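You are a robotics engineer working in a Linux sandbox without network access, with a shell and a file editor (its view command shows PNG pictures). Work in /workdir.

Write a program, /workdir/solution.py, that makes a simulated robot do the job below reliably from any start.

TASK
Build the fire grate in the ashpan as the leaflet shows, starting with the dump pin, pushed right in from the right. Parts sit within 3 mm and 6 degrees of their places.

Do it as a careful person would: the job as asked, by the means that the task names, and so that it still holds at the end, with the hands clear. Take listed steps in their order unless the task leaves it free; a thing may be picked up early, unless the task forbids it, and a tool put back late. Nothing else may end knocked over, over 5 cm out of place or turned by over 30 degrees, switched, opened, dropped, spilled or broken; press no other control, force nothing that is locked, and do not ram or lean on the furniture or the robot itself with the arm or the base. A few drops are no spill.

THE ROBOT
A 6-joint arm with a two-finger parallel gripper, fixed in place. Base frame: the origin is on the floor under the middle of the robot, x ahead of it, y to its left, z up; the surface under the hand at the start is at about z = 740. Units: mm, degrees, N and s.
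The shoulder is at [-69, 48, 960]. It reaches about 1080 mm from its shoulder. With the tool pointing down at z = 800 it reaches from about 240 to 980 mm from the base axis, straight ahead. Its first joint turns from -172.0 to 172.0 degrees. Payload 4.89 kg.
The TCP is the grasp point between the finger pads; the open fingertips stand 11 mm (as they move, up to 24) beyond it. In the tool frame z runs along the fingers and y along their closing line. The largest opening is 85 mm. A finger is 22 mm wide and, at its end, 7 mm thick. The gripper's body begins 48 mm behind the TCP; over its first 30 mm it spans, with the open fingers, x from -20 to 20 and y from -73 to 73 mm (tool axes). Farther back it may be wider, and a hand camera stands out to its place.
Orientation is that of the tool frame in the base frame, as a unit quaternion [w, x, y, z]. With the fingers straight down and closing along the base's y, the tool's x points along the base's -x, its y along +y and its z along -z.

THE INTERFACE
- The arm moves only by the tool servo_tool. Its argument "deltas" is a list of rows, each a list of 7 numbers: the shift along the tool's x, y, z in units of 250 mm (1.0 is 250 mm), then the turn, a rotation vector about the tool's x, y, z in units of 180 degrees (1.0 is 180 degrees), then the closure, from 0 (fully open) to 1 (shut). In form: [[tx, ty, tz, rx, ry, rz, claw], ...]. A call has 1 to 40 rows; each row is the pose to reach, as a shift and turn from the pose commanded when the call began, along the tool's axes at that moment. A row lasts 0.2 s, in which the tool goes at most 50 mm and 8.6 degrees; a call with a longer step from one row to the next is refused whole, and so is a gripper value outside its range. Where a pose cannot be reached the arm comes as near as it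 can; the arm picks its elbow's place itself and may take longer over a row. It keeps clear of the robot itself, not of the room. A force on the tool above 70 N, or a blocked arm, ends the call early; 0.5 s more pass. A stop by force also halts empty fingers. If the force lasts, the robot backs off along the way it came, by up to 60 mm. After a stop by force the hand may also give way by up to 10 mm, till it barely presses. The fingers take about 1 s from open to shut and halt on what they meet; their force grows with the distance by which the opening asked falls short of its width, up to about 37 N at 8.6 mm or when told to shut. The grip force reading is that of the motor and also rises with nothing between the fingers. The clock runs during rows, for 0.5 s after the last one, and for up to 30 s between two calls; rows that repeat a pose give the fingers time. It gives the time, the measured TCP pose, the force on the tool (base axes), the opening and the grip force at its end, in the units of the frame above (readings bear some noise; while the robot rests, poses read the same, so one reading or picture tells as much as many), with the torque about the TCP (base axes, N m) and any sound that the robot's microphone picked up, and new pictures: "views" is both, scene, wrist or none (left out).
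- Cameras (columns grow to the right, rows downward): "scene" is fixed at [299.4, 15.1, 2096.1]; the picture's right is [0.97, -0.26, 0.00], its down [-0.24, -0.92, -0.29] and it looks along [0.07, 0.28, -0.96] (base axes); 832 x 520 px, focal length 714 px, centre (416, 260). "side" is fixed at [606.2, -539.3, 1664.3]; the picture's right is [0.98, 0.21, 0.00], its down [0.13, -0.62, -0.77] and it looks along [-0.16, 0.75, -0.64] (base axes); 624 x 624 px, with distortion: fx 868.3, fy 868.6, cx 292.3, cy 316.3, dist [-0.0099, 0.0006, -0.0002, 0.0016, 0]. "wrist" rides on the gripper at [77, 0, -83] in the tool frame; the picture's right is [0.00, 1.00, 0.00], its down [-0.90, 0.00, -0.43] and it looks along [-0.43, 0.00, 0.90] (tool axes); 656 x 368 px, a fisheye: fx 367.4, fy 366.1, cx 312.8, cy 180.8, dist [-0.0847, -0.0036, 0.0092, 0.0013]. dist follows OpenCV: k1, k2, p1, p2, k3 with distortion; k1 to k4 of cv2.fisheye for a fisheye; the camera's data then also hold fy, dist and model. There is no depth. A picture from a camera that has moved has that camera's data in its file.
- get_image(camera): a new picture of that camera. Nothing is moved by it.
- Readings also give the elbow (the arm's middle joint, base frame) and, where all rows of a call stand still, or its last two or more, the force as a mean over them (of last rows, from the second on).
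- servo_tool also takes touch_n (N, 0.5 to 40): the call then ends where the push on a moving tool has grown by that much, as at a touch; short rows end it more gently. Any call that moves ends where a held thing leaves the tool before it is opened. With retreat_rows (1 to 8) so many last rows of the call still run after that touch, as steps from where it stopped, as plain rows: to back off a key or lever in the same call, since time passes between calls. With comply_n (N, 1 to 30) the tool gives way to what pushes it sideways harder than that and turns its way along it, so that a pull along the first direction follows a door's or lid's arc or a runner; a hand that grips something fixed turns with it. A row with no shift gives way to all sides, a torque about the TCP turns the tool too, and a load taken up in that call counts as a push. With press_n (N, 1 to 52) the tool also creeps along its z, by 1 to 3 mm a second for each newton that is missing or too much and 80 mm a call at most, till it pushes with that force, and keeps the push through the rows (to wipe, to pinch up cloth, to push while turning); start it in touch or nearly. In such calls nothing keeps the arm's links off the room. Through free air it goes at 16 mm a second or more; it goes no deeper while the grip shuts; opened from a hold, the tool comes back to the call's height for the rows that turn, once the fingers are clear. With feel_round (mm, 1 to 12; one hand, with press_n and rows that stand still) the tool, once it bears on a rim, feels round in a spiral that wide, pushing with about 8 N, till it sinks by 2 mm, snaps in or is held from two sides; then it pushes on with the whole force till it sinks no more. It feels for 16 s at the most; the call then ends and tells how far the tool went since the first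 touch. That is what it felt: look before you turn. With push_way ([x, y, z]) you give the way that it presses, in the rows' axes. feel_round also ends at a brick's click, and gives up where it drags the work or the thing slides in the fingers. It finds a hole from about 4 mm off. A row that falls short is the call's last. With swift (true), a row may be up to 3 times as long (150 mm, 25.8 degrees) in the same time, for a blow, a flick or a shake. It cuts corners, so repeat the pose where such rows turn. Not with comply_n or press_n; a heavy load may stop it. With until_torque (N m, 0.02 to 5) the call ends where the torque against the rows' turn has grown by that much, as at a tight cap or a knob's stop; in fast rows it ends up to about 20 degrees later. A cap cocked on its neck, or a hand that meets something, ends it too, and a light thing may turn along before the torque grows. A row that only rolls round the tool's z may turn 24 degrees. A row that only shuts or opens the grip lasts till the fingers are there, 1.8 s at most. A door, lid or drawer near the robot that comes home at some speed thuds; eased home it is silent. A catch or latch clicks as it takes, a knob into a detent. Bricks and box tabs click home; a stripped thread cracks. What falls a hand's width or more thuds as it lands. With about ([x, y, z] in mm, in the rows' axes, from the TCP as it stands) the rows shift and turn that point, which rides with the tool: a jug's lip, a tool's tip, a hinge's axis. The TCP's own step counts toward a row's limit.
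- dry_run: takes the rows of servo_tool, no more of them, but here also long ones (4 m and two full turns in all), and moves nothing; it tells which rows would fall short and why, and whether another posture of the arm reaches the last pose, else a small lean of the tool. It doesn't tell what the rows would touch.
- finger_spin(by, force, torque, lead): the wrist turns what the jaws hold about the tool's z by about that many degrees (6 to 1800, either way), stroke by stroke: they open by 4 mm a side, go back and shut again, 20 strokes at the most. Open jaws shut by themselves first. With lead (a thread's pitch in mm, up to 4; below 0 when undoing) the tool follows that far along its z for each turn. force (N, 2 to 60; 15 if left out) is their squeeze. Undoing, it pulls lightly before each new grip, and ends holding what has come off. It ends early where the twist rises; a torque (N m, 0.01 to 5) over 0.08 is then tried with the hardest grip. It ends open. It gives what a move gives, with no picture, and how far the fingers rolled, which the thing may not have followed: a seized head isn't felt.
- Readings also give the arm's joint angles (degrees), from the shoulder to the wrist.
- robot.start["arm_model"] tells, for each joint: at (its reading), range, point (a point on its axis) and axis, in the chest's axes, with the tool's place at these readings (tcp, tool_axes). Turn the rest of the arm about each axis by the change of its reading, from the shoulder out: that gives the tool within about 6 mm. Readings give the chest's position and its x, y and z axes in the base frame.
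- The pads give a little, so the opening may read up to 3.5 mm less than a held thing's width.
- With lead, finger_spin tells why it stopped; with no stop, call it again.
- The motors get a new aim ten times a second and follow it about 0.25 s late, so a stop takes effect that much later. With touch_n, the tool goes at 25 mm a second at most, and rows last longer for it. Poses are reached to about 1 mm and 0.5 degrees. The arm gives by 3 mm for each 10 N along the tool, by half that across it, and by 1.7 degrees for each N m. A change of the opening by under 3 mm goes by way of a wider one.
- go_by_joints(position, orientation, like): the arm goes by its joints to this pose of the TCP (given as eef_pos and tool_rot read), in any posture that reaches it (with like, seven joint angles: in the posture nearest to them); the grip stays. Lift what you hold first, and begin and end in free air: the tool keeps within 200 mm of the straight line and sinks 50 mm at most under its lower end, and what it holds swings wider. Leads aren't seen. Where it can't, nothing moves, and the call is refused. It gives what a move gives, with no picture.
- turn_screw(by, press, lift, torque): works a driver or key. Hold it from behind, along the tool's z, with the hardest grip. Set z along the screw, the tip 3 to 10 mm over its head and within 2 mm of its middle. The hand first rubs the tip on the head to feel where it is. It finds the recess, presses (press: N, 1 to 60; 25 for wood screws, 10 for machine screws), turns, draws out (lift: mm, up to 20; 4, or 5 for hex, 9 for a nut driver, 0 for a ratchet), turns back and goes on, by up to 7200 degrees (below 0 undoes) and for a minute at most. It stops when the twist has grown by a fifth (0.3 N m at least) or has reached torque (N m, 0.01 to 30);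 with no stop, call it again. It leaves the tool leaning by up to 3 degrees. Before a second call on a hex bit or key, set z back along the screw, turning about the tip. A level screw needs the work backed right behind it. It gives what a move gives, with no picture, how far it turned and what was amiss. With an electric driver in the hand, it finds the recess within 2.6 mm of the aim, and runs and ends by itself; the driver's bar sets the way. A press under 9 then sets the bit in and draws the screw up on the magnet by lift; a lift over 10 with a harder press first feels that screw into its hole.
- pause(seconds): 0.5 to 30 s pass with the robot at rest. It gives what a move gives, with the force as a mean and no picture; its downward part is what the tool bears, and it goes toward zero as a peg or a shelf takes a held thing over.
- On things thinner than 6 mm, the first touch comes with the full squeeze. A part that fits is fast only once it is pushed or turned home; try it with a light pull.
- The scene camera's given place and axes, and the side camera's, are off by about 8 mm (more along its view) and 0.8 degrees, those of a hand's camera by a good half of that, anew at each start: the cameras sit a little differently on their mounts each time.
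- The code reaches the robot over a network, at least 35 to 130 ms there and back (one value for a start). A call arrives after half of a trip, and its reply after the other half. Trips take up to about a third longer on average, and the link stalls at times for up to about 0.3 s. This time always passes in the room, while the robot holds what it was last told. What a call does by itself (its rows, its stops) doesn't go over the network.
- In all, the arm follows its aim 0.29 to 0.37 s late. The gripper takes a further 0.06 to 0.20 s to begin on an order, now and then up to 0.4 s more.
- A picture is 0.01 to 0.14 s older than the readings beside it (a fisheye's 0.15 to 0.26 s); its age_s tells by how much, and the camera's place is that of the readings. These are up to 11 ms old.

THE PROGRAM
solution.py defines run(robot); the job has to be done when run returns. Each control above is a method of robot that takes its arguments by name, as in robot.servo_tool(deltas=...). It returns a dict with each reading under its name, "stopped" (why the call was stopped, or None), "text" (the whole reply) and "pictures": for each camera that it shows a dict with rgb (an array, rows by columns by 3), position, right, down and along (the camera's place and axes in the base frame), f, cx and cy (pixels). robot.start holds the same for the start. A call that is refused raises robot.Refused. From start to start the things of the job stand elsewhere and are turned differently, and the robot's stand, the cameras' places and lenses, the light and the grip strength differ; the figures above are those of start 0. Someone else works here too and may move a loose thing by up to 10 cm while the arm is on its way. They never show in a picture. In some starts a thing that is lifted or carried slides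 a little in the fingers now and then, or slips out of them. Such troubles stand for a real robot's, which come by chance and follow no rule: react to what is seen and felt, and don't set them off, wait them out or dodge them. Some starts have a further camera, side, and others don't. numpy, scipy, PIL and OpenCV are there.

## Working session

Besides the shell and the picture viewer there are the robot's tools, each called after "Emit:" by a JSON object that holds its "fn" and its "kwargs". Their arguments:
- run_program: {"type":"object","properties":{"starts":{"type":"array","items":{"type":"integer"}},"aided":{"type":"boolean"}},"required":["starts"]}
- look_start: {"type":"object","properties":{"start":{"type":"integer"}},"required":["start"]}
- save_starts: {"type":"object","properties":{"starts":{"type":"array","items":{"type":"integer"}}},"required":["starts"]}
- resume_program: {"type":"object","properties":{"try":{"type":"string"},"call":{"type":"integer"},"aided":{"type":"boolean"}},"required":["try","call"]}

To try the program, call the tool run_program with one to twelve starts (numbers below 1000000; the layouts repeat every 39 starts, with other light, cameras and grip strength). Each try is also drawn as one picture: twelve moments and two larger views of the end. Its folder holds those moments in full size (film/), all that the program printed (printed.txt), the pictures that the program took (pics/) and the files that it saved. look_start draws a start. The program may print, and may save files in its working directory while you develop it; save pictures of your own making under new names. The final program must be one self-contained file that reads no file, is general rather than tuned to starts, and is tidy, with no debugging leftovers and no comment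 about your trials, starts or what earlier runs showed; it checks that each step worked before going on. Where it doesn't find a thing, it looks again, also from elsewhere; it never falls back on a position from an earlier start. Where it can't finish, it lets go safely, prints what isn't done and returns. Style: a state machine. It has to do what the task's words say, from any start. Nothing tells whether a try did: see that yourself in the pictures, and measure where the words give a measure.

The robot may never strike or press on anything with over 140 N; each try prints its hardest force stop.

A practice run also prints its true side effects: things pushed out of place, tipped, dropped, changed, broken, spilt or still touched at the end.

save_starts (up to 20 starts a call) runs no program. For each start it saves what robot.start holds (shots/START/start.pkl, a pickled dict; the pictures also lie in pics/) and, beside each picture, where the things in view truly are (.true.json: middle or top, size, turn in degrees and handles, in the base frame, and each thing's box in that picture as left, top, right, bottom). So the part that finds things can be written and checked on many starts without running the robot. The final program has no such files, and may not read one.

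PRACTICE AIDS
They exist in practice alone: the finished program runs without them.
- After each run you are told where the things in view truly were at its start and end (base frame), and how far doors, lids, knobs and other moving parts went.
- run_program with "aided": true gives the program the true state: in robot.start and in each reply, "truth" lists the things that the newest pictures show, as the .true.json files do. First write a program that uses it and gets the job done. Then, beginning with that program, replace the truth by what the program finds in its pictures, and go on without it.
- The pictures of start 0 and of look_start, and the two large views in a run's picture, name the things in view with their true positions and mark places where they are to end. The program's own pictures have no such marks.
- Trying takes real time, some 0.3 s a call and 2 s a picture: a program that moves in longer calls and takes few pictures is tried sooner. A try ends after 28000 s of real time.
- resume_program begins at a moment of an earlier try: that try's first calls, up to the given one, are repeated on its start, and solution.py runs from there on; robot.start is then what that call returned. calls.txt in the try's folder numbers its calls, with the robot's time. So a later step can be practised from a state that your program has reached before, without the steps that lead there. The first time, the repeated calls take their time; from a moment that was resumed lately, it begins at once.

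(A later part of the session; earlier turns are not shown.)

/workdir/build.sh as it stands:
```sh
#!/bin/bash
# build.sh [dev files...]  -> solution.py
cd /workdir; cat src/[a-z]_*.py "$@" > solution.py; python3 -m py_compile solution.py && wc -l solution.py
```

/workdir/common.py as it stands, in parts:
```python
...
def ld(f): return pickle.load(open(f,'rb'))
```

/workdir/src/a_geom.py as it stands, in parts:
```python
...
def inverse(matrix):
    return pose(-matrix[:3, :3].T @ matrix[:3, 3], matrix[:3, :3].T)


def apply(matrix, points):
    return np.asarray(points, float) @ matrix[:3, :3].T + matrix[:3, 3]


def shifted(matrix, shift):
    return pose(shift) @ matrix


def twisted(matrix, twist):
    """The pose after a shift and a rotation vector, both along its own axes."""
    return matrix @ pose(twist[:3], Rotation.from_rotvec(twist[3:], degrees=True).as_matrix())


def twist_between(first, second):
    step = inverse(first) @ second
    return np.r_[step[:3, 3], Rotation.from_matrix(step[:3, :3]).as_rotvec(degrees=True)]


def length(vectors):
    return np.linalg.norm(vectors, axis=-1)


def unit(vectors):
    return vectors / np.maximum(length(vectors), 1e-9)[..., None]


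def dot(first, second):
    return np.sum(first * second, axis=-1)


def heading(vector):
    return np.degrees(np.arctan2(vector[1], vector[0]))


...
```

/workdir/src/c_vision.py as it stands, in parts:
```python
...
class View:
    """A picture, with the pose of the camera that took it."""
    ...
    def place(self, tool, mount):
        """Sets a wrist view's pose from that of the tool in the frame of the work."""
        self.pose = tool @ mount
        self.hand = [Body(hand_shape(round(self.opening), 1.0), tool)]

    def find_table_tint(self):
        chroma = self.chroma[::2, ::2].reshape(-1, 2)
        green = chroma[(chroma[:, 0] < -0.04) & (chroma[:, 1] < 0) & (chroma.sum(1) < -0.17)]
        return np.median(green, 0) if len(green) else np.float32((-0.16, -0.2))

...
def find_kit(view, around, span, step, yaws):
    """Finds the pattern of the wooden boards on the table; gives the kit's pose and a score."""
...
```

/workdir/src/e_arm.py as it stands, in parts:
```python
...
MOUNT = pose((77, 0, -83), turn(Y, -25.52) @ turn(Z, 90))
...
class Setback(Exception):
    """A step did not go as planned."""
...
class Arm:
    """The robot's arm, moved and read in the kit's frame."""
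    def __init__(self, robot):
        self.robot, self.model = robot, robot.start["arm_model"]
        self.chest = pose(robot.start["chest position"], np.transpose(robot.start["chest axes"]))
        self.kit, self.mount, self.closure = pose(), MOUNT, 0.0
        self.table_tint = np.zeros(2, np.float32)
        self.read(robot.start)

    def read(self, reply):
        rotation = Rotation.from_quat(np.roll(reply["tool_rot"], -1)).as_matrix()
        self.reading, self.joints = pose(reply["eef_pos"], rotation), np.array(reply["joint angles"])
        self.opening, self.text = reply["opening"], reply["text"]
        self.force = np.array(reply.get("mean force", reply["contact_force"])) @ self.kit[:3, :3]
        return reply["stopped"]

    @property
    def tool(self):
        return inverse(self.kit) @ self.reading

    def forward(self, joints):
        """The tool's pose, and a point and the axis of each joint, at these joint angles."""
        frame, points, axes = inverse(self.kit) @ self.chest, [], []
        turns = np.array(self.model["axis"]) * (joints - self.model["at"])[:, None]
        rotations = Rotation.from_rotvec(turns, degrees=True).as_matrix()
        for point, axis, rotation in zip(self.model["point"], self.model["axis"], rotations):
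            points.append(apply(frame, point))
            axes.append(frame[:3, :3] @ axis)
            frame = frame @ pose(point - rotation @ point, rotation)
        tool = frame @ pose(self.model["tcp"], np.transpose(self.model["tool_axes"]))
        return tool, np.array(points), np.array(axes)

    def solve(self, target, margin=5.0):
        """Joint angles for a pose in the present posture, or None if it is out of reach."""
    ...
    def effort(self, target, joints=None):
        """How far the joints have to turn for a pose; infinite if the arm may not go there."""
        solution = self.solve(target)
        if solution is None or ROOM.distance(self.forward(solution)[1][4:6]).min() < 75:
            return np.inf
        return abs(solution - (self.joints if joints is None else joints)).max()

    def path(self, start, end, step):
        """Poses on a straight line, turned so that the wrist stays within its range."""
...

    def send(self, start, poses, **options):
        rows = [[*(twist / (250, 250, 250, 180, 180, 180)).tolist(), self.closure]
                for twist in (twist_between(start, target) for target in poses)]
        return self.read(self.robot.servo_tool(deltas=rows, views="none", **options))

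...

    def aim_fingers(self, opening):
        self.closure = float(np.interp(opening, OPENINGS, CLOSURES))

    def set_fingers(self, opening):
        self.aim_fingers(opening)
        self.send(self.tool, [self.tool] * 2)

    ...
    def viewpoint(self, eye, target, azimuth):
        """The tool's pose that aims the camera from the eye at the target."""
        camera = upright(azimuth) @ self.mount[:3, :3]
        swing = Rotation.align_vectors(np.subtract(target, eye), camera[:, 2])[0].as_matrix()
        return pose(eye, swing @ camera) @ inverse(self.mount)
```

```bash
cd /workdir; head -112 runs/006_start1/printed.txt; head -30 runs/006_start1/calls.txt | cut -c1-220
```

```text
kit [ 702. -201.  740.] -92.0 0.7326192259788513
travel 4.9 [-0.83 -2.76 -1.3 ] [ 0.16 -0.   -0.06]
pause 6.0 [-0.73 -2.85 -1.2 ] [ 0.16 -0.   -0.06]
pause 7.2 [-0.73 -2.85 -1.3 ] [ 0.16 -0.   -0.06]
pause 8.3 [-0.73 -2.85 -1.2 ] [ 0.16 -0.   -0.06]
corr 9.5 [ 0.03  1.07 -0.3 ] [ 0.16 -0.   -0.06]
corr 10.7 [0.14 0.98 0.7 ] [ 0.16 -0.   -0.06]
corr 11.9 [0.87 0.1  0.9 ] [-0.49  0.01  0.27]
corr 13.1 [-0.65  0.55 -0.3 ] [ 0.16 -0.   -0.06]
step [0.5 0.  0. ] [ 0.1 -0.1  0.1] [-0.55  0.45 -0.2 ] [ 0.16 -0.   -0.06]
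step [0.5 0.  0. ] [ 1.41 -0.15  0.  ] [ 0.86  0.3  -0.2 ] [ 0.16 -0.   -0.06]
step [0.5 0.  0. ] [0.  0.  0.1] [ 0.86  0.3  -0.1 ] [ 0.16 -0.   -0.06]
step [0.5 0.  0. ] [0. 0. 0.] [ 0.86  0.3  -0.1 ] [ 0.16 -0.   -0.06]
step [0.5 0.  0. ] [ 0.62 -0.58 -0.2 ] [ 1.48 -0.28 -0.3 ] [ 0.16 -0.   -0.06]
step [-0.5 -0.  -0. ] [0. 0. 0.] [ 1.48 -0.28 -0.3 ] [ 0.16 -0.   -0.06]
step [-0.5 -0.  -0. ] [0. 0. 0.] [ 1.48 -0.28 -0.3 ] [ 0.16 -0.   -0.06]
step [-0.5 -0.  -0. ] [-0.82  0.67  0.2 ] [ 0.66  0.4  -0.1 ] [ 0.16 -0.   -0.06]
step [-0.5 -0.  -0. ] [0.  0.  0.1] [ 0.66  0.4  -0.  ] [ 0.16 -0.   -0.06]
step [-0.5 -0.  -0. ] [-1.41  0.15  0.  ] [-0.75  0.55 -0.  ] [ 0.16 -0.   -0.06]
step [-0.5 -0.  -0. ] [0.1 0.  0. ] [-0.65  0.55 -0.  ] [ 0.16 -0.   -0.06]
step [-0.5 -0.  -0. ] [ 0.  -0.1  0. ] [-0.65  0.45 -0.  ] [ 0.16 -0.   -0.06]
step [-0.5 -0.  -0. ] [-0.97 -0.83 -1.1 ] [-1.62 -0.38 -1.1 ] [ 0.16 -0.   -0.06]
step [0.5 0.  0. ] [0.1 0.  0. ] [-1.52 -0.38 -1.1 ] [ 0.16 -0.   -0.06]
step [0.5 0.  0. ] [ 0.97  0.93 -0.3 ] [-0.55  0.55 -1.4 ] [ 0.16 -0.   -0.06]
step [0.5 0.  0. ] [-0.1 -0.   0. ] [-0.65  0.55 -1.4 ] [ 0.16 -0.   -0.06]
step [0.  0.5 0. ] [0.58 0.62 1.1 ] [-0.07  1.17 -0.3 ] [ 0.16 -0.   -0.06]
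step [0.  0.5 0. ] [0. 0. 0.] [-0.07  1.17 -0.3 ] [ 0.16 -0.   -0.06]
step [0.  0.5 0. ] [-0.73  0.97 -1.  ] [-0.8   2.15 -1.3 ] [ 0.16 -0.   -0.06]
step [0.  0.5 0. ] [ 0.79  0.33 -0.1 ] [-0.02  2.47 -1.4 ] [ 0.16 -0.   -0.06]
step [0.  0.5 0. ] [-0.53  0.78 -0.1 ] [-0.54  3.26 -1.5 ] [ 0.16 -0.   -0.06]
step [-0.  -0.5 -0. ] [0.1 0.  0.1] [-0.44  3.26 -1.4 ] [ 0.16 -0.   -0.06]
step [-0.  -0.5 -0. ] [ 0.53 -0.98  0.9 ] [ 0.09  2.28 -0.5 ] [ 0.16 -0.   -0.06]
step [-0.  -0.5 -0. ] [-0.78 -0.53  0.4 ] [-0.69  1.75 -0.1 ] [ 0.16 -0.   -0.06]
step [-0.  -0.5 -0. ] [ 0.83 -0.97 -0.3 ] [ 0.14  0.78 -0.4 ] [ 0.16 -0.   -0.06]
step [-0.  -0.5 -0. ] [-1.18 -0.54 -0.8 ] [-1.04  0.24 -1.2 ] [ 0.16 -0.   -0.06]
step [-0.  -0.5 -0. ] [ 0.93 -0.77  0.9 ] [-0.11 -0.53 -0.3 ] [ 0.16 -0.   -0.06]
step [-0.  -0.5 -0. ] [-0.1 -0.   0. ] [-0.21 -0.54 -0.3 ] [ 0.16 -0.   -0.06]
step [-0.  -0.5 -0. ] [-1.18 -0.64  0.2 ] [-1.39 -1.18 -0.1 ] [ 0.16 -0.   -0.06]
step [0.  0.5 0. ] [0. 0. 0.] [-1.39 -1.18 -0.1 ] [ 0.16 -0.   -0.06]
step [0.  0.5 0. ] [ 0.45  1.42 -0.2 ] [-0.94  0.24 -0.3 ] [ 0.16 -0.   -0.06]
step [0.  0.5 0. ] [0.87 0.83 0.  ] [-0.07  1.07 -0.3 ] [ 0.16 -0.   -0.06]
step [0.  0.  0.5] [0.  0.  0.1] [-0.07  1.07 -0.2 ] [ 0.16 -0.   -0.06]
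step [0.  0.  0.5] [-0.09 -0.3   1.  ] [-0.16  0.77  0.8 ] [ 0.16 -0.   -0.06]
step [0.  0.  0.5] [ 0.   0.  -0.1] [-0.16  0.77  0.7 ] [ 0.16 -0.   -0.06]
step [0.  0.  0.5] [-0.   0.1  1.1] [-0.16  0.87  1.8 ] [ 0.16 -0.   -0.06]
step [0.  0.  0.5] [ 0.   0.  -0.1] [-0.16  0.87  1.7 ] [ 0.16 -0.   -0.06]
step [-0.  -0.  -0.5] [0. 0. 0.] [-0.16  0.87  1.7 ] [ 0.16 -0.   -0.06]
step [-0.  -0.  -0.5] [-0.39 -0.41 -0.9 ] [-0.55  0.45  0.8 ] [ 0.16 -0.   -0.06]
step [-0.  -0.  -0.5] [0. 0. 0.] [-0.55  0.45  0.8 ] [ 0.16 -0.   -0.06]
step [-0.  -0.  -0.5] [-0.4  -0.11 -1.  ] [-0.94  0.34 -0.2 ] [ 0.16 -0.   -0.06]
step [-0.  -0.  -0.5] [0.  0.  0.1] [-0.94  0.34 -0.1 ] [ 0.16 -0.   -0.06]
step [-0.  -0.  -0.5] [ 0.1  0.  -1. ] [-0.84  0.34 -1.1 ] [ 0.16 -0.   -0.06]
step [-0.  -0.  -0.5] [0.  0.  0.1] [-0.84  0.34 -1.  ] [ 0.16 -0.   -0.06]
step [-0.  -0.  -0.5] [ 0.1  0.  -1.3] [-0.74  0.35 -2.3 ] [ 0.16 -0.   -0.06]
step [0.  0.  0.5] [0.  0.  0.1] [-0.74  0.35 -2.2 ] [ 0.16 -0.   -0.06]
step [0.  0.  0.5] [0.1 0.1 1.2] [-0.65  0.45 -1.  ] [ 0.16 -0.   -0.06]
step [0.  0.  0.5] [0. 0. 0.] [-0.65  0.45 -1.  ] [ 0.16 -0.   -0.06]
move (0, 0, -20) 71.4 [ 0.08 -0.32  0.3 ] [ 0.16 -0.   -0.06]
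   corr 72.5 [ 0.08 -0.32  0.4 ] [ 0.16 -0.   -0.06]
   corr 73.7 [0.76 0.4  0.5 ] [-0.57 -0.07 -0.06]
   corr 74.9 [-1.02 -0.16 -0.6 ] [ 0.16 -0.    0.43]
move (0, 0, -20) 76.3 [ 0.58 -0.31 -0.  ] [ 0.08 -0.08 -0.06]
   corr 77.5 [-0.24  0.26 -0.  ] [ 0.08 -0.08 -0.06]
   corr 78.7 [-0.13  0.07 -0.  ] [-0.32  0.33 -0.06]
   corr 79.8 [-0.24  0.26  0.1 ] [ 0.16 -0.   -0.06]
move (0, 0, 20) 81.2 [ 1.28 -0.18 -0.1 ] [ 0.16 -0.   -0.06]
   corr 82.4 [-0.96  0.84 -0.  ] [ 0.16 -0.   -0.06]
   corr 83.6 [ 0.49 -0.41  0.1 ] [ 0.16 -0.   -0.06]
   corr 84.8 [-0.53  0.05 -0.  ] [-0.57 -0.07 -0.06]
move (30, 0, 0) 86.6 [-0.08 -0.88 -0.4 ] [ 0.16 -0.    0.43]
   corr 87.7 [-0.14  0.82  0.6 ] [ 0.16 -0.   -0.06]
   corr 88.9 [ 0.19 -0.07 -0.6 ] [ 0.16 -0.   -0.06]
   corr 90.1 [ 0.39 -0.17  0.7 ] [-0.32  0.33 -0.06]
move (30, 0, 0) 91.7 [ 0.12 -0.43 -0.4 ] [-0.25 -0.4  -0.06]
   corr 92.9 [-0.81  0.54 -0.6 ] [ 0.08 -0.08 -0.06]
   corr 94.0 [-0.71  0.44  0.7 ] [ 0.08 -0.08 -0.06]
   corr 95.2 [ 0.02 -0.43 -0.5 ] [ 0.08 -0.08 -0.06]
move (-30, 0, 0) 97.0 [ 1.29 -0.14  0.6 ] [-0.32  0.17  0.43]
   corr 98.2 [ 0.19  0.03 -0.3 ] [ 0.41  0.24 -0.06]
   corr 99.4 [ 0.09 -0.08 -0.3 ] [ 0.08 -0.08 -0.06]
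   corr 100.5 [ 0.09 -0.08 -0.2 ] [ 0.08 -0.08 -0.06]
move (-30, 0, 0) 102.3 [-1.13  0.03  0.9 ] [-0.4   0.25 -0.06]
   corr 103.5 [ 0.17 -0.02 -0.  ] [-0.   -0.16 -0.06]
   corr 104.7 [ 0.17 -0.02 -0.  ] [-0.   -0.16 -0.06]
   corr 105.9 [ 0.17 -0.02 -0.  ] [-0.   -0.16 -0.06]
move (0, 30, 0) 108.0 [-0.09  0.39 -0.1 ] [0.33 0.16 0.43]
   corr 109.1 [-0.08  0.19 -0.1 ] [-0.48  0.33 -0.06]
   corr 110.3 [ 0.64 -0.59 -0.3 ] [ 0.08 -0.08 -0.06]
   corr 111.5 [-0.28  0.18 -0.1 ] [ 0.08 -0.08 -0.06]
move (0, -30, 0) 113.3 [-0.25  0.66  0.6 ] [ 0.08 -0.08 -0.06]
   corr 114.5 [ 0.27 -0.12 -0.4 ] [ 0.08 -0.08 -0.06]
   corr 115.7 [ 0.17 -0.12 -0.4 ] [ 0.08 -0.08 -0.06]
   corr 116.9 [-0.51 -0.55  0.9 ] [-0.4   0.25 -0.06]
move (0, 0, -20) 118.5 [ 0.37 -0.01 -0.7 ] [-0.   -0.16 -0.06]
   corr 119.6 [-0.74  0.25  0.4 ] [0.25 0.24 0.27]
   corr 120.8 [0.56 0.19 0.5 ] [-0.08 -0.08 -0.06]
   corr 122.0 [-0.31 -0.64 -0.5 ] [-0.   -0.16 -0.06]
feel 123.2 [ 0.37 -0.11  0.4 ] [-0.   -0.16 -0.06]
feel 124.3 [-0.36  0.96 -0.6 ] [-0.   -0.16 -0.06]
feel 125.5 [ 0.19 -0.42 -0.2 ] [0.33 0.32 0.43]
feel 126.7 [-0.03 -0.13 -0.1 ] [-0.4   0.25 -0.06]
19.6 2.200000000000003
13.4 1.4000000000000057
11.8 1.799999999999983
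0.0 1.5999999999999943
85.3 2.3000000000000114
az 270 139.8 [-0.75  0.45  0.6 ] [0.   0.11 0.06]
[-30.7  26.5   0.   97.2 123.7  90.1 -28.7]
    [ 0.    0.    0.   -0.02  0.01 -0.03] [0. 0. 0.]
   pause 141.1 [-0.75  0.45  0.6 ] [0.   0.11 0.06]
    [ 0.    0.    0.   -0.02  0.01 -0.01] [0. 0. 0.]
   pause 142.4 [-0.75  0.45  0.6 ] [0.   0.11 0.06]
1 4.9 s servo_tool
2 6.0 s pause
3 7.2 s pause
4 8.3 s pause
5 9.5 s servo_tool
6 10.7 s servo_tool
7 11.9 s servo_tool
8 13.1 s servo_tool
9 14.2 s servo_tool
10 15.4 s servo_tool
11 16.6 s servo_tool
12 17.8 s servo_tool
13 19.0 s servo_tool
14 20.2 s servo_tool
15 21.3 s servo_tool
16 22.5 s servo_tool
17 23.7 s servo_tool
18 24.9 s servo_tool
19 26.1 s servo_tool
20 27.2 s servo_tool
21 28.4 s servo_tool
22 29.6 s servo_tool
23 30.8 s servo_tool
24 32.0 s servo_tool
25 33.2 s servo_tool
26 34.3 s servo_tool
27 35.5 s servo_tool
28 36.7 s servo_tool
29 37.9 s servo_tool
30 39.1 s servo_tool
```

```bash
cd /workdir
python3 - <<'EOF'
s=open('src/e_arm.py').read()
a=s.index("    def send(self"); b=s.index("    def aim_fingers")
s=s[:a]+'''    def send(self, poses, **options):
        """Runs the poses as the rows of one call; tells whether something stopped it."""
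        start = self.aim
        rows = [[*(twist_between(start, target) / (250, 250, 250, 180, 180, 180)).tolist(), self.closure]
                for target in poses]
        stopped = self.read(self.robot.servo_tool(deltas=rows, views="none", **options))
        end, way = poses[-1], twist_between(start, poses[-1])
        if stopped and (length(way[3:]) > 0.5 or not options):
            end = self.tool
        elif stopped:
            along = unit(way[:3])
            end = twisted(start, np.r_[along * dot(along, twist_between(start, self.tool)[:3]), 0, 0, 0])
        self.command = self.kit @ end
        return bool(stopped)

    def move(self, *targets, step=45.0):
        """Goes through free air by way of the poses, and comes to rest."""
        poses = []
        for target in targets:
            poses += self.path(poses[-1] if poses else self.aim, target, step)
        poses.append(poses[-1])
        while poses:
            count = next((k for k, target in enumerate(poses[:40])
                          if length(twist_between(self.aim, target)[3:]) > 170), 40)
            if self.send(poses[:count]):
                raise Setback("the hand met something on its way")
            poses = poses[count:]

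    def travel(self, target, height):
        """Goes up until the TCP is at the height, across, and down to the target."""
        self.move(*[shifted(end, Z * (height - end[2, 3])) for end in (self.aim, target) if end[2, 3] < height - 1],
                  target)

    def settle(self):
        """Takes out what the servo leaves over beyond its own step."""
        target = self.aim
        for _ in range(4):
            gap = twist_between(target, self.tool)
            gap *= np.repeat([max(length(gap[:2]), abs(gap[2])) > 0.65, abs(gap[3:]).max() > 0.36], 3)
            if not gap.any():
                return
            self.command = twisted(self.command, 0.6 * gap)
            self.move(target)

    def feel(self, shift, force, step=3.0):
        """Goes by the shift until the push has grown by the force; tells whether it has."""
        count = min(int(np.ceil(length(shift) / step)), 39)
        return self.send([shifted(self.aim, shift * min(k / count, 1)) for k in range(1, count + 2)], touch_n=force)

'''+s[b:]
s=s.replace('''        self.send(self.tool, [self.tool] * 2)''','''        self.send([self.aim] * 2)''')
s=s.replace('''        self.read(robot.start)

''','''        self.read(robot.start)
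        self.command = self.reading

''')
s=s.replace('''    def forward(self''','''    @property
    def aim(self):
        return inverse(self.kit) @ self.command

    def forward(self''')
open('src/e_arm.py','w').write(s)
EOF
cat > dev_survey.py <<'EOF'


import pickle, time
np.set_printoptions(precision=2, suppress=True, linewidth=170)
SURVEY = [((-130, 110, 230), (0, 10, 30), 140), ((-260, 110, 320), (-210, 60, 0), 180),
          ((-470, 90, 320), (-420, 40, 0), 180), ((-500, -150, 320), (-440, -110, 0), 180),
          ((-310, -160, 320), (-250, -120, 0), 180), ((-150, -100, 200), (0, -20, 30), 250),
          ((-130, -260, 320), (-130, -190, 0), 270), ((0, -60, 230), (0, 0, 30), 270),
          ((130, -260, 320), (130, -190, 0), 270), ((330, -130, 320), (270, -100, 0), 0),
          ((290, 90, 320), (240, 50, 0), 0), ((130, 110, 230), (0, 10, 30), 40)]


def dev_run_survey(robot):
    arm = Arm(robot)
    scene = View(robot.start["pictures"]["scene"])
    scene.table_tint = scene.find_table_tint()
    arm.kit, score = find_kit(scene, np.array([0, 0, 740.0]), 1300, 7, np.arange(-180, 180, 4))
    print("kit", arm.kit[:3, 3], heading(arm.kit[:, 0]), score)
    log = []
    def observe(eye, target, azimuth):
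        base = apply(inverse(arm.kit), arm.chest[:3, 3])
        for pull, swing in itertools.product(range(0, 200, 30), (0, 20, -20)):
            goal = arm.viewpoint(eye + pull * unit((base - eye) * (1, 1, 0)), target, azimuth + swing)
            if arm.effort(goal) < np.inf:
                arm.move(goal)
                picture = robot.get_image(camera="wrist")["pictures"]["wrist"]
                log.append(dict(picture, reading=arm.reading, opening=arm.opening, aim=arm.command))
                print(eye, pull, swing, arm.text.split()[1], twist_between(arm.aim, arm.tool))
                return picture
    picture = observe((-50, -200, 430), (-50, -40, 0), 270)
    view = View(picture, opening=85)
    view.place(arm.tool, MOUNT)
    view.table_tint = view.find_table_tint()
    t = time.process_time()
    step, score = find_kit(view, np.zeros(3), 420, 3, np.arange(-6, 7, 1.5))
    print("wrist", step[:3, 3], heading(step[:, 0]), score, time.process_time() - t)
    arm.kit = arm.kit @ step
    for spec in SURVEY:
        observe(*spec)
    pickle.dump((arm.kit, log), open("survey.pkl", "wb"))


run = dev_run_survey
EOF
./build.sh dev_survey.py
```

```text
763 solution.py
```

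Emit:
{"fn": "run_program", "kwargs": {"starts": [0,22,28,35]}}

```text
start 0: the program ran to its end; ended at 34 s after 26 calls; force stops 0; side effects: none; picture: runs/007_start0/film.png
truly, at the start (base frame, mm): tall side bar middle [272.0, 598.0, 768.0], turned -45.0 degrees; grey fire bar middle [402.0, 677.0, 754.0], turned 16.0 degrees; grey fire bar middle [371.0, 391.0, 743.0], turned -23.0 degrees; grey fire bar middle [293.0, 576.0, 764.0], turned -45.0 degrees; grey fire bar middle [315.0, 555.0, 764.0], turned -45.0 degrees; grey fire bar middle [429.0, 202.0, 754.0], turned 168.0 degrees; grey fire bar middle [380.0, 270.0, 754.0], turned -22.0 degrees; tall side bar middle [336.0, 534.0, 768.0], turned -45.0 degrees; toothed bearer middle [647.0, 315.0, 759.0], turned -45.0 degrees; toothed bearer middle [679.0, 346.0, 759.0], turned -45.0 degrees; red damper middle [707.0, 374.0, 779.0], turned -45.0 degrees; dump pin middle [585.0, 249.0, 748.0], turned -10.0 degrees; steel fire arch middle [83.0, 602.0, 760.0], turned 86.0 degrees
truly, at the end (base frame, mm): tall side bar middle [272.0, 598.0, 768.0], turned -45.0 degrees; grey fire bar middle [402.0, 677.0, 754.0], turned 16.0 degrees; grey fire bar middle [371.0, 391.0, 743.0], turned -23.0 degrees; grey fire bar middle [293.0, 576.0, 764.0], turned -45.0 degrees; grey fire bar middle [315.0, 555.0, 764.0], turned -45.0 degrees; grey fire bar middle [429.0, 202.0, 754.0], turned 168.0 degrees; grey fire bar middle [380.0, 270.0, 754.0], turned -22.0 degrees; tall side bar middle [336.0, 534.0, 768.0], turned -45.0 degrees; toothed bearer middle [647.0, 315.0, 759.0], turned -45.0 degrees; toothed bearer middle [679.0, 346.0, 759.0], turned -45.0 degrees; red damper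 middle [707.0, 374.0, 779.0], turned -45.0 degrees; dump pin middle [585.0, 249.0, 748.0], turned -10.0 degrees; steel fire arch middle [83.0, 602.0, 760.0], turned 86.0 degrees; fire grate leaflet middle [688.0, 618.0, 873.0], turned -47.0 degrees; red spring buckle middle [824.0, 223.0, 765.0], turned -39.0 degrees; red clamp block middle [778.0, 177.0, 744.0], turned -52.0 degrees
kit [513. 450. 740.] -43.99999999999999 0.6977617144584656
(-50, -200, 430) 0 0 3.7 [-0.31 -0.13 -0.86  0.02  0.13  0.06]
wrist [  6. -39.   0.] -1.5000000000000002 0.6584221124649048 0.39265772200000004
(-130, 110, 230) 0 0 8.5 [ 0.85 -1.89 -0.45 -0.14 -0.07  0.21]
(-260, 110, 320) 0 0 10.7 [-0.18  0.25  1.16  0.07 -0.06  0.25]
(-470, 90, 320) 0 0 12.8 [-1.98 -1.22 -1.03 -0.13  0.04  0.21]
(-500, -150, 320) 0 0 15.0 [-0.29 -2.41 -0.84 -0.01 -0.06  0.07]
(-310, -160, 320) 0 0 16.9 [-0.59 -2.02 -1.5   0.03  0.05  0.09]
(-150, -100, 200) 0 0 19.8 [ 2.06  1.14 -1.63 -0.02 -0.03 -0.12]
(-130, -260, 320) 0 0 22.0 [-0.08  0.99 -1.22 -0.06 -0.04  0.14]
(0, -60, 230) 0 0 24.2 [-0.07 -0.01 -0.24 -0.16  0.04  0.05]
(130, -260, 320) 0 0 26.4 [ 1.02 -1.52  0.78 -0.19 -0.23 -0.13]
(330, -130, 320) 0 0 29.8 [-0.99  0.5  -0.13 -0.25 -0.06  0.17]
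(290, 90, 320) 0 0 31.8 [-1.05 -0.79 -1.03 -0.38 -0.11  0.02]
(130, 110, 230) 0 0 34.0 [ 0.99 -1.44 -0.62  0.13  0.04  0.05]

start 22: the program ran to its end; ended at 33 s after 26 calls; force stops 0; side effects: none; picture: runs/007_start22/film.png
truly, at the start (base frame, mm): tall side bar middle [665.0, 180.0, 768.0], turned -90.0 degrees; grey fire bar middle [571.0, 228.0, 754.0], turned 178.0 degrees; grey fire bar middle [704.0, 319.0, 754.0], turned 135.0 degrees; grey fire bar middle [665.0, 150.0, 764.0], turned -90.0 degrees; grey fire bar middle [516.0, -11.0, 754.0], turned 12.0 degrees; grey fire bar middle [560.0, -111.0, 754.0], turned 5.0 degrees; grey fire bar middle [784.0, -89.0, 762.0], turned 0.0 degrees; tall side bar middle [665.0, 90.0, 768.0], turned -90.0 degrees; toothed bearer middle [730.0, -285.0, 759.0], turned -90.0 degrees; toothed bearer middle [775.0, -285.0, 759.0], turned -90.0 degrees; red damper middle [814.0, -285.0, 779.0], turned -90.0 degrees; dump pin middle [841.0, -385.0, 746.0], turned 170.0 degrees; steel fire arch middle [819.0, 187.0, 760.0], turned 81.0 degrees; brass hanger nut middle [615.0, -450.0, 745.0], turned -90.0 degrees; brass hanger nut middle [615.0, -500.0, 745.0], turned -90.0 degrees; brass axlebox cover middle [618.0, -555.0, 756.0], turned -90.0 degrees
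truly, at the end (base frame, mm): tall side bar middle [665.0, 180.0, 768.0], turned -90.0 degrees; grey fire bar middle [571.0, 228.0, 754.0], turned 178.0 degrees; grey fire bar middle [704.0, 319.0, 754.0], turned 135.0 degrees; grey fire bar middle [665.0, 150.0, 764.0], turned -90.0 degrees; grey fire bar middle [516.0, -11.0, 754.0], turned 12.0 degrees; grey fire bar middle [560.0, -111.0, 754.0], turned 5.0 degrees; grey fire bar middle [784.0, -89.0, 762.0], turned 0.0 degrees; tall side bar middle [665.0, 90.0, 768.0], turned -90.0 degrees; toothed bearer middle [730.0, -285.0, 759.0], turned -90.0 degrees; toothed bearer middle [775.0, -285.0, 759.0], turned -90.0 degrees; red damper middle [814.0, -285.0, 779.0], turned -90.0 degrees; dump pin middle [841.0, -385.0, 746.0], turned 170.0 degrees; steel fire arch middle [819.0, 187.0, 760.0], turned 81.0 degrees; fire grate leaflet middle [965.0, -104.0, 873.0], turned -91.0 degrees; red spring buckle middle [790.0, -475.0, 765.0], turned -84.0 degrees; red clamp block middle [725.0, -475.0, 744.0], turned -97.0 degrees
kit [ 702. -117.  740.] -92.0 0.7260167598724365
(-50, -200, 430) 0 0 3.7 [ 0.51 -0.05  0.22  0.21 -0.07 -0.16]
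wrist [-15.   0.   0.] 3.0000000000000004 0.6889312863349915 0.3878560389999999
(-130, 110, 230) 0 0 8.2 [ 0.55 -0.05 -0.03 -0.03 -0.24  0.09]
(-260, 110, 320) 0 0 10.3 [-1.13 -0.09  0.3  -0.03 -0.   -0.08]
(-470, 90, 320) 0 0 12.3 [-0.07 -1.09  0.45  0.05 -0.09 -0.06]
(-500, -150, 320) 0 0 14.2 [-0.42  0.29  0.18 -0.01 -0.18  0.13]
(-310, -160, 320) 0 0 16.2 [-0.02  0.74 -0.07  0.07 -0.09  0.15]
(-150, -100, 200) 0 0 18.9 [-0.47  0.17  0.56  0.11  0.1  -0.19]
(-130, -260, 320) 0 0 21.1 [ 0.23  0.09 -0.84  0.22 -0.21  0.1 ]
(0, -60, 230) 0 0 23.3 [ 0.53 -0.54  0.46 -0.08  0.24  0.07]
(130, -260, 320) 0 0 25.4 [-0.64  0.13 -0.94 -0.24 -0.08  0.05]
(330, -130, 320) 0 0 28.8 [-0.4  -0.26  0.41 -0.07 -0.18  0.08]
(290, 90, 320) 0 0 30.9 [-1.06 -0.67  0.24 -0.05 -0.01 -0.01]
(130, 110, 230) 0 0 33.0 [-0.94 -0.08  0.13  0.05  0.13 -0.12]

start 28: the program ran to its end; ended at 34 s after 26 calls; force stops 0; side effects: none; picture: runs/007_start28/film.png
truly, at the start (base frame, mm): tall side bar middle [480.0, -665.0, 768.0], turned 180.0 degrees; grey fire bar middle [576.0, -767.0, 754.0], turned 16.0 degrees; grey fire bar middle [608.0, -611.0, 754.0], turned -8.0 degrees; grey fire bar middle [247.0, -588.0, 754.0], turned -103.0 degrees; grey fire bar middle [360.0, -531.0, 754.0], turned 90.0 degrees; grey fire bar middle [360.0, -665.0, 764.0], turned -180.0 degrees; grey fire bar middle [198.0, -783.0, 762.0], turned 88.0 degrees; tall side bar middle [390.0, -665.0, 768.0], turned 180.0 degrees; toothed bearer middle [15.0, -730.0, 759.0], turned 180.0 degrees; toothed bearer middle [15.0, -775.0, 759.0], turned 180.0 degrees; red damper middle [15.0, -814.0, 779.0], turned 180.0 degrees; dump pin middle [-93.0, -595.0, 746.0], turned -65.0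 degrees; steel fire arch middle [358.0, -825.0, 760.0], turned -10.0 degrees; brass hanger nut middle [-150.0, -615.0, 745.0], turned 180.0 degrees
truly, at the end (base frame, mm): tall side bar middle [480.0, -665.0, 768.0], turned 180.0 degrees; grey fire bar middle [576.0, -767.0, 754.0], turned 16.0 degrees; grey fire bar middle [608.0, -611.0, 754.0], turned -8.0 degrees; grey fire bar middle [247.0, -588.0, 754.0], turned -103.0 degrees; grey fire bar middle [360.0, -531.0, 754.0], turned 90.0 degrees; grey fire bar middle [360.0, -665.0, 764.0], turned -180.0 degrees; grey fire bar middle [198.0, -783.0, 762.0], turned 88.0 degrees; tall side bar middle [390.0, -665.0, 768.0], turned 180.0 degrees; toothed bearer middle [15.0, -730.0, 759.0], turned 180.0 degrees; toothed bearer middle [15.0, -775.0, 759.0], turned 180.0 degrees; red damper middle [15.0, -814.0, 779.0], turned 180.0 degrees; dump pin middle [-93.0, -595.0, 746.0], turned -65.0 degrees; steel fire arch middle [358.0, -825.0, 760.0], turned -10.0 degrees; brass hanger nut middle [-150.0, -615.0, 745.0], turned 180.0 degrees; steel centre nut middle [-175.0, -670.0, 746.0], turned 180.0 degrees; brass hanger nut middle [-200.0, -615.0, 745.0], turned 180.0 degrees
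kit [ 212. -712.  740.] -180.0 0.7906420826911926
(-50, -200, 430) 0 0 4.4 [ 1.66 -0.5  -0.58  0.16  0.08  0.01]
wrist [ 15. -12.   0.] 0.0 0.7031672596931458 0.4284686790000001
(-130, 110, 230) 0 0 9.2 [-0.43 -0.19  0.31 -0.21 -0.03  0.01]
(-260, 110, 320) 0 0 11.4 [-0.25 -0.64 -0.72  0.14 -0.17 -0.01]
(-470, 90, 320) 30 -20 13.4 [-0.16  1.9   2.28 -0.22 -0.07  0.04]
(-500, -150, 320) 0 0 15.4 [-2.13 -2.09  4.03 -0.05 -0.    0.06]
(-310, -160, 320) 0 0 17.4 [-2.23 -1.3   1.18 -0.05 -0.    0.06]
(-150, -100, 200) 0 0 20.4 [ 2.26  1.1  -1.21  0.3   0.16  0.12]
(-130, -260, 320) 0 0 22.6 [-0.82  2.1  -0.26  0.23 -0.27  0.11]
(0, -60, 230) 0 0 24.9 [ 1.69  3.2  -1.38  0.15 -0.06  0.17]
(130, -260, 320) 0 0 27.1 [-0.49  3.9  -1.22 -0.16 -0.2  -0.02]
(330, -130, 320) 0 0 30.2 [-2.9   3.44 -0.48 -0.38 -0.38  2.17]
(290, 90, 320) 0 0 31.2 [ 18.8  198.84  29.52   9.98  -2.31   9.06]
(130, 110, 230) 0 0 33.4 [-82.66 152.78  10.45  11.75   6.22   3.23]

start 35: the program ran to its end; ended at 33 s after 26 calls; force stops 0; side effects: none; picture: runs/007_start35/film.png
truly, at the start (base frame, mm): tall side bar middle [343.0, 668.0, 768.0], turned -45.0 degrees; grey fire bar middle [387.0, 448.0, 754.0], turned -102.0 degrees; grey fire bar middle [271.0, 736.0, 757.0], turned 21.0 degrees; grey fire bar middle [513.0, 572.0, 754.0], turned 143.0 degrees; grey fire bar middle [246.0, 617.0, 754.0], turned 57.0 degrees; grey fire bar middle [630.0, 320.0, 754.0], turned 36.0 degrees; grey fire bar middle [549.0, 469.0, 765.0], turned 120.0 degrees; tall side bar middle [407.0, 605.0, 768.0], turned -45.0 degrees; toothed bearer middle [718.0, 385.0, 759.0], turned -45.0 degrees; toothed bearer middle [750.0, 417.0, 759.0], turned -45.0 degrees; red damper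 middle [777.0, 445.0, 779.0], turned -45.0 degrees; dump pin middle [699.0, 221.0, 746.0], turned -148.0 degrees; steel fire arch middle [436.0, 756.0, 760.0], turned -61.0 degrees; brass hanger nut middle [753.0, 187.0, 745.0], turned -45.0 degrees; brass hanger nut middle [788.0, 152.0, 745.0], turned -45.0 degrees; steel centre nut middle [810.0, 209.0, 746.0], turned -45.0 degrees
truly, at the end (base frame, mm): tall side bar middle [343.0, 668.0, 768.0], turned -45.0 degrees; grey fire bar middle [387.0, 448.0, 754.0], turned -102.0 degrees; grey fire bar middle [271.0, 736.0, 757.0], turned 21.0 degrees; grey fire bar middle [513.0, 572.0, 754.0], turned 143.0 degrees; grey fire bar middle [246.0, 617.0, 754.0], turned 57.0 degrees; grey fire bar middle [630.0, 320.0, 754.0], turned 36.0 degrees; grey fire bar middle [549.0, 469.0, 765.0], turned 120.0 degrees; tall side bar middle [407.0, 605.0, 768.0], turned -45.0 degrees; toothed bearer middle [718.0, 385.0, 759.0], turned -45.0 degrees; toothed bearer middle [750.0, 417.0, 759.0], turned -45.0 degrees; red damper middle [777.0, 445.0, 779.0], turned -45.0 degrees; dump pin middle [699.0, 221.0, 746.0], turned -148.0 degrees; steel fire arch middle [436.0, 756.0, 760.0], turned -61.0 degrees; fire grate leaflet middle [781.0, 671.0, 873.0], turned -44.0 degrees; red spring buckle middle [894.0, 293.0, 765.0], turned -39.0 degrees; red clamp block middle [849.0, 248.0, 744.0], turned -52.0 degrees
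kit [576. 499. 740.] -43.99999999999999 0.7613759636878967
(-50, -200, 430) 0 0 3.5 [ 0.56 -0.47 -1.69 -0.13  0.19  0.05]
wrist [-6. -9.  0.] 0.0 0.7093591690063477 0.39081952
(-130, 110, 230) 0 0 8.2 [ 0.46  1.19 -0.59 -0.04 -0.03  0.22]
(-260, 110, 320) 0 0 10.3 [-0.67 -1.22 -0.33 -0.24  0.09  0.14]
(-470, 90, 320) 0 -20 12.2 [ 0.79  0.79  0.78  0.19 -0.18 -0.13]
(-500, -150, 320) 0 0 14.2 [-0.02 -0.9   0.56  0.    0.03 -0.03]
(-310, -160, 320) 0 0 16.1 [-1.14 -0.29  0.24 -0.04 -0.07 -0.04]
(-150, -100, 200) 0 0 18.8 [ 0.76  0.03 -0.69 -0.07  0.29  0.01]
(-130, -260, 320) 0 0 20.9 [ 0.6  -0.8   0.07  0.19 -0.13  0.06]
(0, -60, 230) 0 0 23.0 [-0.1   1.52 -0.55  0.04  0.17  0.07]
(130, -260, 320) 0 0 25.1 [-1.76  1.1  -0.18 -0.21 -0.05  0.02]
(330, -130, 320) 0 0 28.4 [-0.36  0.41  0.26  0.07  0.04  0.2 ]
(290, 90, 320) 0 0 30.4 [ 0.58  0.92 -0.65  0.08 -0.08 -0.03]
(130, 110, 230) 0 0 32.5 [-0.45 -1.6  -0.77 -0.02  0.2   0.17]
```

View /workdir/runs/007_start28/film.png

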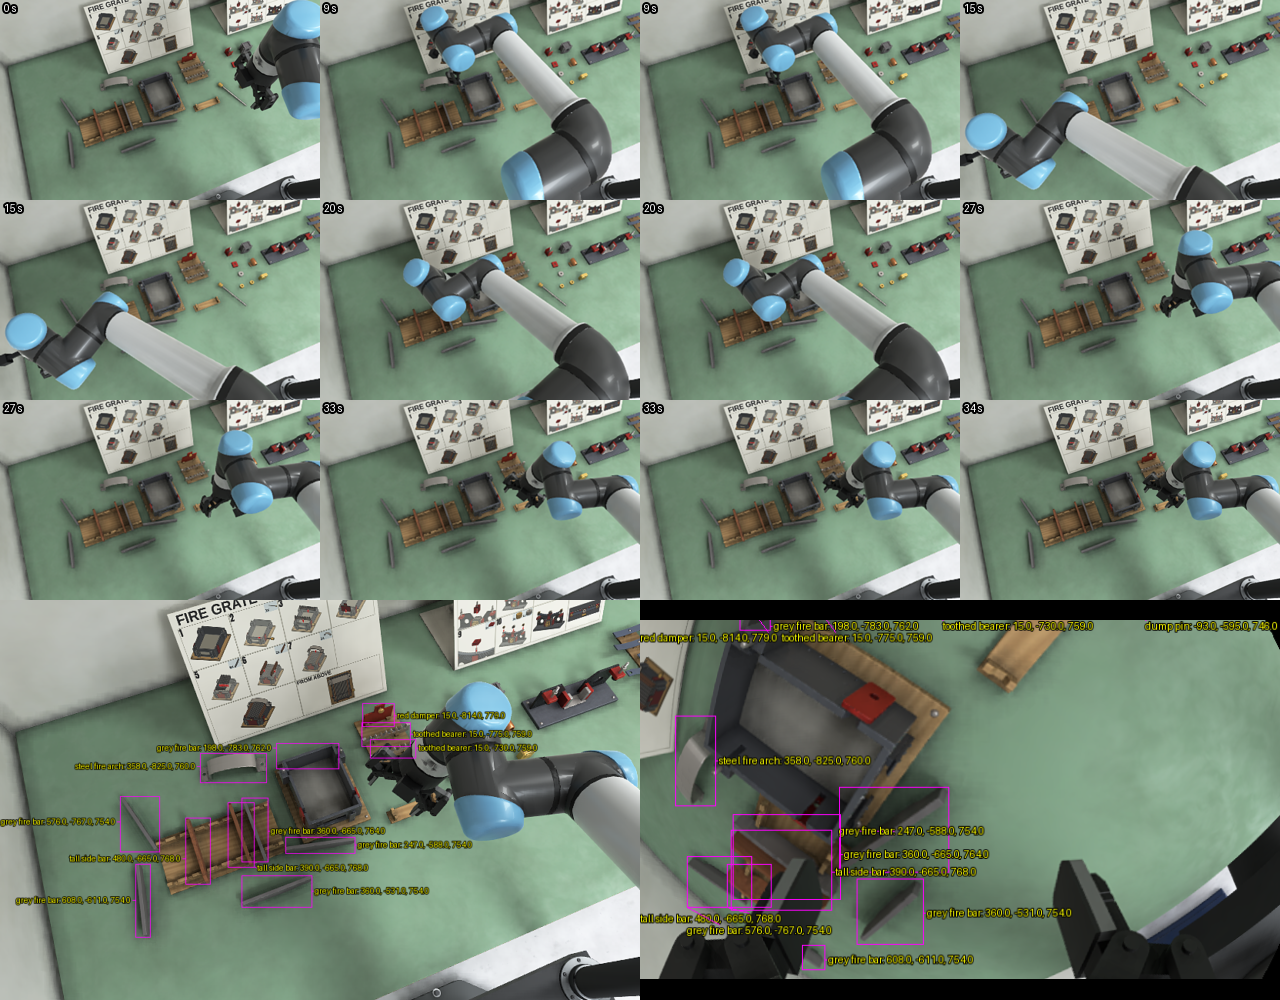

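```bash
cd /workdir; cat runs/007_start28/calls.txt | tail -8; python3 -c "
from load import *
print(start(28)['arm_model']); print(start(22)['arm_model'])
kit,log=ld('runs/007_start28/survey.pkl')
class R: pass
r=R();r.start=start(28);arm=Arm(r)
for l in log: print(l['reading'][:3,3],l['aim'][:3,3],arm.solve(l['reading'],-10),arm.solve(l['aim'],-10))
"
```

```text
19 27.1 s servo_tool
20 27.1 s get_image
21 30.2 s servo_tool
22 30.3 s get_image
23 31.2 s servo_tool
24 31.3 s get_image
25 33.4 s servo_tool
26 33.5 s get_image
{'at': [-108.78, -4.1, 0.0, 98.67, 94.59, 90.01, -108.78], 'range': [[-170.0, 170.0], [-95.0, 112.0], [0.0, 0.0], [2.0, 164.0], [-66.0, 273.0], [-170.0, 170.0], [-175.0, 175.0]], 'point': [[60.0, 0.0, 0.0], [190.7, -44.4, 0.0], [190.7, -44.4, 0.0], [76.4, 26.5, 423.9], [-49.4, -343.4, 392.7], [70.9, -384.3, 392.7], [38.7, -479.0, 292.7]], 'axis': [[0.0, 0.0, 1.0], [0.9468, -0.3219, 0.0], [0.0, 0.0, 0.0], [0.9468, -0.3219, 0.0], [-0.9468, 0.3219, 0.0], [0.3219, 0.9468, -0.0004], [-0.0002, -0.0003, -1.0]], 'slides': [False, False, False, False, False, False, False], 'tcp': [38.6, -479.1, 150.7], 'tool_axes': [[-1.0, -0.0001, 0.0002], [-0.0001, 1.0, -0.0003], [-0.0002, -0.0003, -1.0]]}
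{'at': [-57.39, 7.19, 0.0, 99.9, 107.09, 90.0, -57.39], 'range': [[-170.0, 170.0], [-95.0, 112.0], [0.0, 0.0], [2.0, 164.0], [-66.0, 273.0], [-170.0, 170.0], [-175.0, 175.0]], 'point': [[60.0, 0.0, 0.0], [176.2, 74.4, 0.0], [176.2, 74.4, 0.0], [94.6, -41.0, 421.7], [296.5, -356.7, 306.5], [403.5, -288.2, 306.5], [457.4, -372.5, 206.5]], 'axis': [[0.0, 0.0, 1.0], [0.8424, 0.5389, 0.0], [0.0, 0.0, 0.0], [0.8424, 0.5389, 0.0], [-0.8424, -0.5389, 0.0], [-0.5389, 0.8424, 0.0], [0.0, 0.0, -1.0]], 'slides': [False, False, False, False, False, False, False], 'tcp': [457.4, -372.5, 64.4], 'tool_axes': [[-1.0, 0.0, 0.0], [0.0, 1.0, 0.0], [0.0, 0.0, -1.0]]}
[ 261.5 -579.7 1081.2] [ 262.   -581.3  1080.47] [-83.6   17.84   0.    76.99  89.65  89.59   6.38] [-83.63  18.01  -0.    76.89  89.82  89.44   6.35]
[ 252.5 -750.9  907.6] [ 252.76 -751.36  907.8 ] [-82.28  49.79   0.    51.32  91.92 100.51 137.89] [-82.32  49.94   0.    50.99  91.62 100.35 137.86]
[ 406.8 -792.2  960.5] [ 407.21 -792.76  959.79] [-80.23  60.09  -0.    25.95  81.19  72.37 102.85] [-80.25  60.01   0.    26.26  81.6   72.24 102.9 ]
[ 605.9 -748.2  954.5] [ 605.99 -746.31  956.79] [-66.08  59.94   0.    31.42 103.11  75.25 136.7 ] [-66.08  59.6    0.    31.74 102.99  75.04 136.64]
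[ 643.  -562.2  956.2] [ 644.1  -563.71  960.85] [-56.22  38.92   0.    69.67 122.07  80.99 121.85] [-56.22  38.99   0.    68.83 121.24  80.96 121.78]
[ 452.2 -552.7  959. ] [ 454.1  -553.71  960.85] [-70.43  22.29   0.    95.1  128.27  77.98 107.71] [-70.3   22.43   0.    94.59 127.87  77.98 107.78]
[ 274.  -661.   883.2] [ 271.53 -662.3   883.06] [-74.43  41.14   0.    73.61 104.26 115.78  50.63] [-74.66  40.99  -0.    73.97 104.94 115.75  50.1 ]
[ 329.1 -496.9  961.7] [ 327.   -496.05  961.63] [-76.49  18.7    0.    92.67  98.75  87.24  13.29] [-76.78  18.56   0.    92.85  98.57  87.02  12.89]
[ 200.2 -701.9  877.8] [ 197.   -703.36  876.17] [-89.46  40.94  -0.    71.33 103.5   90.07   0.71] [-89.76  41.15  -0.    71.19 103.52  89.97   0.24]
[  70.9 -496.8  962.7] [  67.   -496.05  961.63] [-103.     10.57   -0.    103.03  100.91   92.74  -12.69] [-103.33   10.64   -0.    103.12  100.92   93.02  -12.99]
[ -77.  -577.   959.9] [ -80.02 -580.32  960.48] [-111.48   14.84   -0.    104.69  128.85  101.97 -107.94] [-111.54   15.16   -0.    104.41  129.4   102.2  -110.28]
[ -76.9 -577.1  960. ] [ -43.13 -776.15  959.3 ] [-111.46   14.85   -0.    104.66  128.81  101.98 -107.8 ] [-102.02   45.58   -0.     53.67   96.8   107.6  -104.74]
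[ 108.8 -580.5  913.9] [ 141.24 -751.36  907.8 ] [-104.74   16.23    0.    108.46  126.58   75.43 -139.1 ] [ -97.42   44.23    0.     61.36   96.34   79.62 -137.58]
```

```bash
cd /workdir; sed -i 's/print(eye, pull, swing, arm.text.split()\[1\], twist_between(arm.aim, arm.tool))/print(eye, pull, swing, arm.text.split()[1], twist_between(arm.aim, arm.tool), arm.text if length(twist_between(arm.aim, arm.tool)[3:]) > 1 else "")/' dev_survey.py; ./build.sh dev_survey.py
```

```text
763 solution.py
```

Emit:
{"fn": "run_program", "kwargs": {"starts": [28]}}

```text
start 28: the program ran to its end; ended at 34 s after 26 calls; force stops 0; side effects: none; picture: runs/008_start28/film.png
truly, at the start (base frame, mm): tall side bar middle [480.0, -665.0, 768.0], turned 180.0 degrees; grey fire bar middle [576.0, -767.0, 754.0], turned 16.0 degrees; grey fire bar middle [608.0, -611.0, 754.0], turned -8.0 degrees; grey fire bar middle [247.0, -588.0, 754.0], turned -103.0 degrees; grey fire bar middle [360.0, -531.0, 754.0], turned 90.0 degrees; grey fire bar middle [360.0, -665.0, 764.0], turned -180.0 degrees; grey fire bar middle [198.0, -783.0, 762.0], turned 88.0 degrees; tall side bar middle [390.0, -665.0, 768.0], turned 180.0 degrees; toothed bearer middle [15.0, -730.0, 759.0], turned 180.0 degrees; toothed bearer middle [15.0, -775.0, 759.0], turned 180.0 degrees; red damper middle [15.0, -814.0, 779.0], turned 180.0 degrees; dump pin middle [-93.0, -595.0, 746.0], turned -65.0 degrees; steel fire arch middle [358.0, -825.0, 760.0], turned -10.0 degrees; brass hanger nut middle [-150.0, -615.0, 745.0], turned 180.0 degrees
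truly, at the end (base frame, mm): tall side bar middle [480.0, -665.0, 768.0], turned 180.0 degrees; grey fire bar middle [576.0, -767.0, 754.0], turned 16.0 degrees; grey fire bar middle [608.0, -611.0, 754.0], turned -8.0 degrees; grey fire bar middle [247.0, -588.0, 754.0], turned -103.0 degrees; grey fire bar middle [360.0, -531.0, 754.0], turned 90.0 degrees; grey fire bar middle [360.0, -665.0, 764.0], turned -180.0 degrees; grey fire bar middle [198.0, -783.0, 762.0], turned 88.0 degrees; tall side bar middle [390.0, -665.0, 768.0], turned 180.0 degrees; toothed bearer middle [15.0, -730.0, 759.0], turned 180.0 degrees; toothed bearer middle [15.0, -775.0, 759.0], turned 180.0 degrees; red damper middle [15.0, -814.0, 779.0], turned 180.0 degrees; dump pin middle [-93.0, -595.0, 746.0], turned -65.0 degrees; steel fire arch middle [358.0, -825.0, 760.0], turned -10.0 degrees; brass hanger nut middle [-150.0, -615.0, 745.0], turned 180.0 degrees; steel centre nut middle [-175.0, -670.0, 746.0], turned 180.0 degrees; brass hanger nut middle [-200.0, -615.0, 745.0], turned 180.0 degrees
kit [ 212. -712.  740.] -180.0 0.7906420826911926
(-50, -200, 430) 0 0 4.5 [ 1.32  0.1  -0.11  0.16  0.08  0.09] 
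wrist [ 15. -15.   0.] 0.0 0.7060940861701965 0.39893332699999995
(-130, 110, 230) 0 0 9.3 [-0.08  0.19  0.44 -0.01 -0.11 -0.12] 
(-260, 110, 320) 0 0 11.4 [-0.38 -0.47 -0.26  0.02 -0.17 -0.02] 
(-470, 90, 320) 30 -20 13.7 [-0.04  2.13  2.62 -0.03  0.13 -0.16] 
(-500, -150, 320) 0 0 15.6 [-1.98 -2.33  3.51  0.06  0.12  0.08] 
(-310, -160, 320) 0 0 17.6 [-2.35 -1.31  1.25  0.05  0.23  0.08] 
(-150, -100, 200) 0 0 20.6 [ 2.09  0.99 -1.35  0.16 -0.05  0.18] 
(-130, -260, 320) 0 0 22.8 [-0.51  2.   -1.12  0.17 -0.19 -0.06] 
(0, -60, 230) 0 0 25.1 [ 1.72  3.7  -2.19  0.17  0.1  -0.15] 
(130, -260, 320) 0 0 27.2 [-1.31  4.4  -0.79 -0.21 -0.11 -0.27] 
(330, -130, 320) 0 0 30.6 [-0.    1.33  0.06 -0.11  0.22  0.21] 
(290, 90, 320) 0 0 31.6 [ 21.91 197.11  29.81  10.25  -1.51   7.06] clock: 31.6
eef_pos: [-79.9, -576.0, 960.4]
tool_rot: [-0.131, 0.022, 0.99, -0.041]
contact_force: [1.1, 0.6, 0.0]
moment: [-0.01, 0.0, -0.03]
opening: 85.2
finger_force: 0.0
joint angles: [-111.6, 14.7, 0.0, 105.1, 129.7, 102.3, -110.2]
elbow: [29.3, -100.7, 1368.5]
out of reach, approached as far as the arm can: row 1 (row 1: the arm would meet the robot's body; short by 41.0 mm and 2.0 degrees)
joints allow a turn about the tool's z of: [280.0, -60.0]
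chest position: [-0.1, -0.1, 959.7]
chest axes: [[1.0, 0.0, 0.0], [0.0, 1.0, 0.0], [0.0, 0.0, 1.0]]
(130, 110, 230) 0 0 33.7 [-82.36 159.55  11.45  11.01   6.27   1.38] clock: 33.7
eef_pos: [104.5, -572.3, 912.7]
tool_rot: [0.097, -0.311, 0.942, -0.077]
contact_force: [0.6, -0.2, 0.3]
moment: [0.02, -0.02, 0.02]
opening: 85.2
finger_force: 0.0
joint angles: [-105.2, 15.5, 0.0, 109.4, 126.3, 75.8, -141.6]
elbow: [38.2, -113.2, 1368.9]
joints allow a turn about the tool's z of: [310.0, -30.0]
chest position: [-0.1, -0.1, 959.7]
chest axes: [[1.0, 0.0, 0.0], [0.0, 1.0, 0.0], [0.0, 0.0, 1.0]]
```

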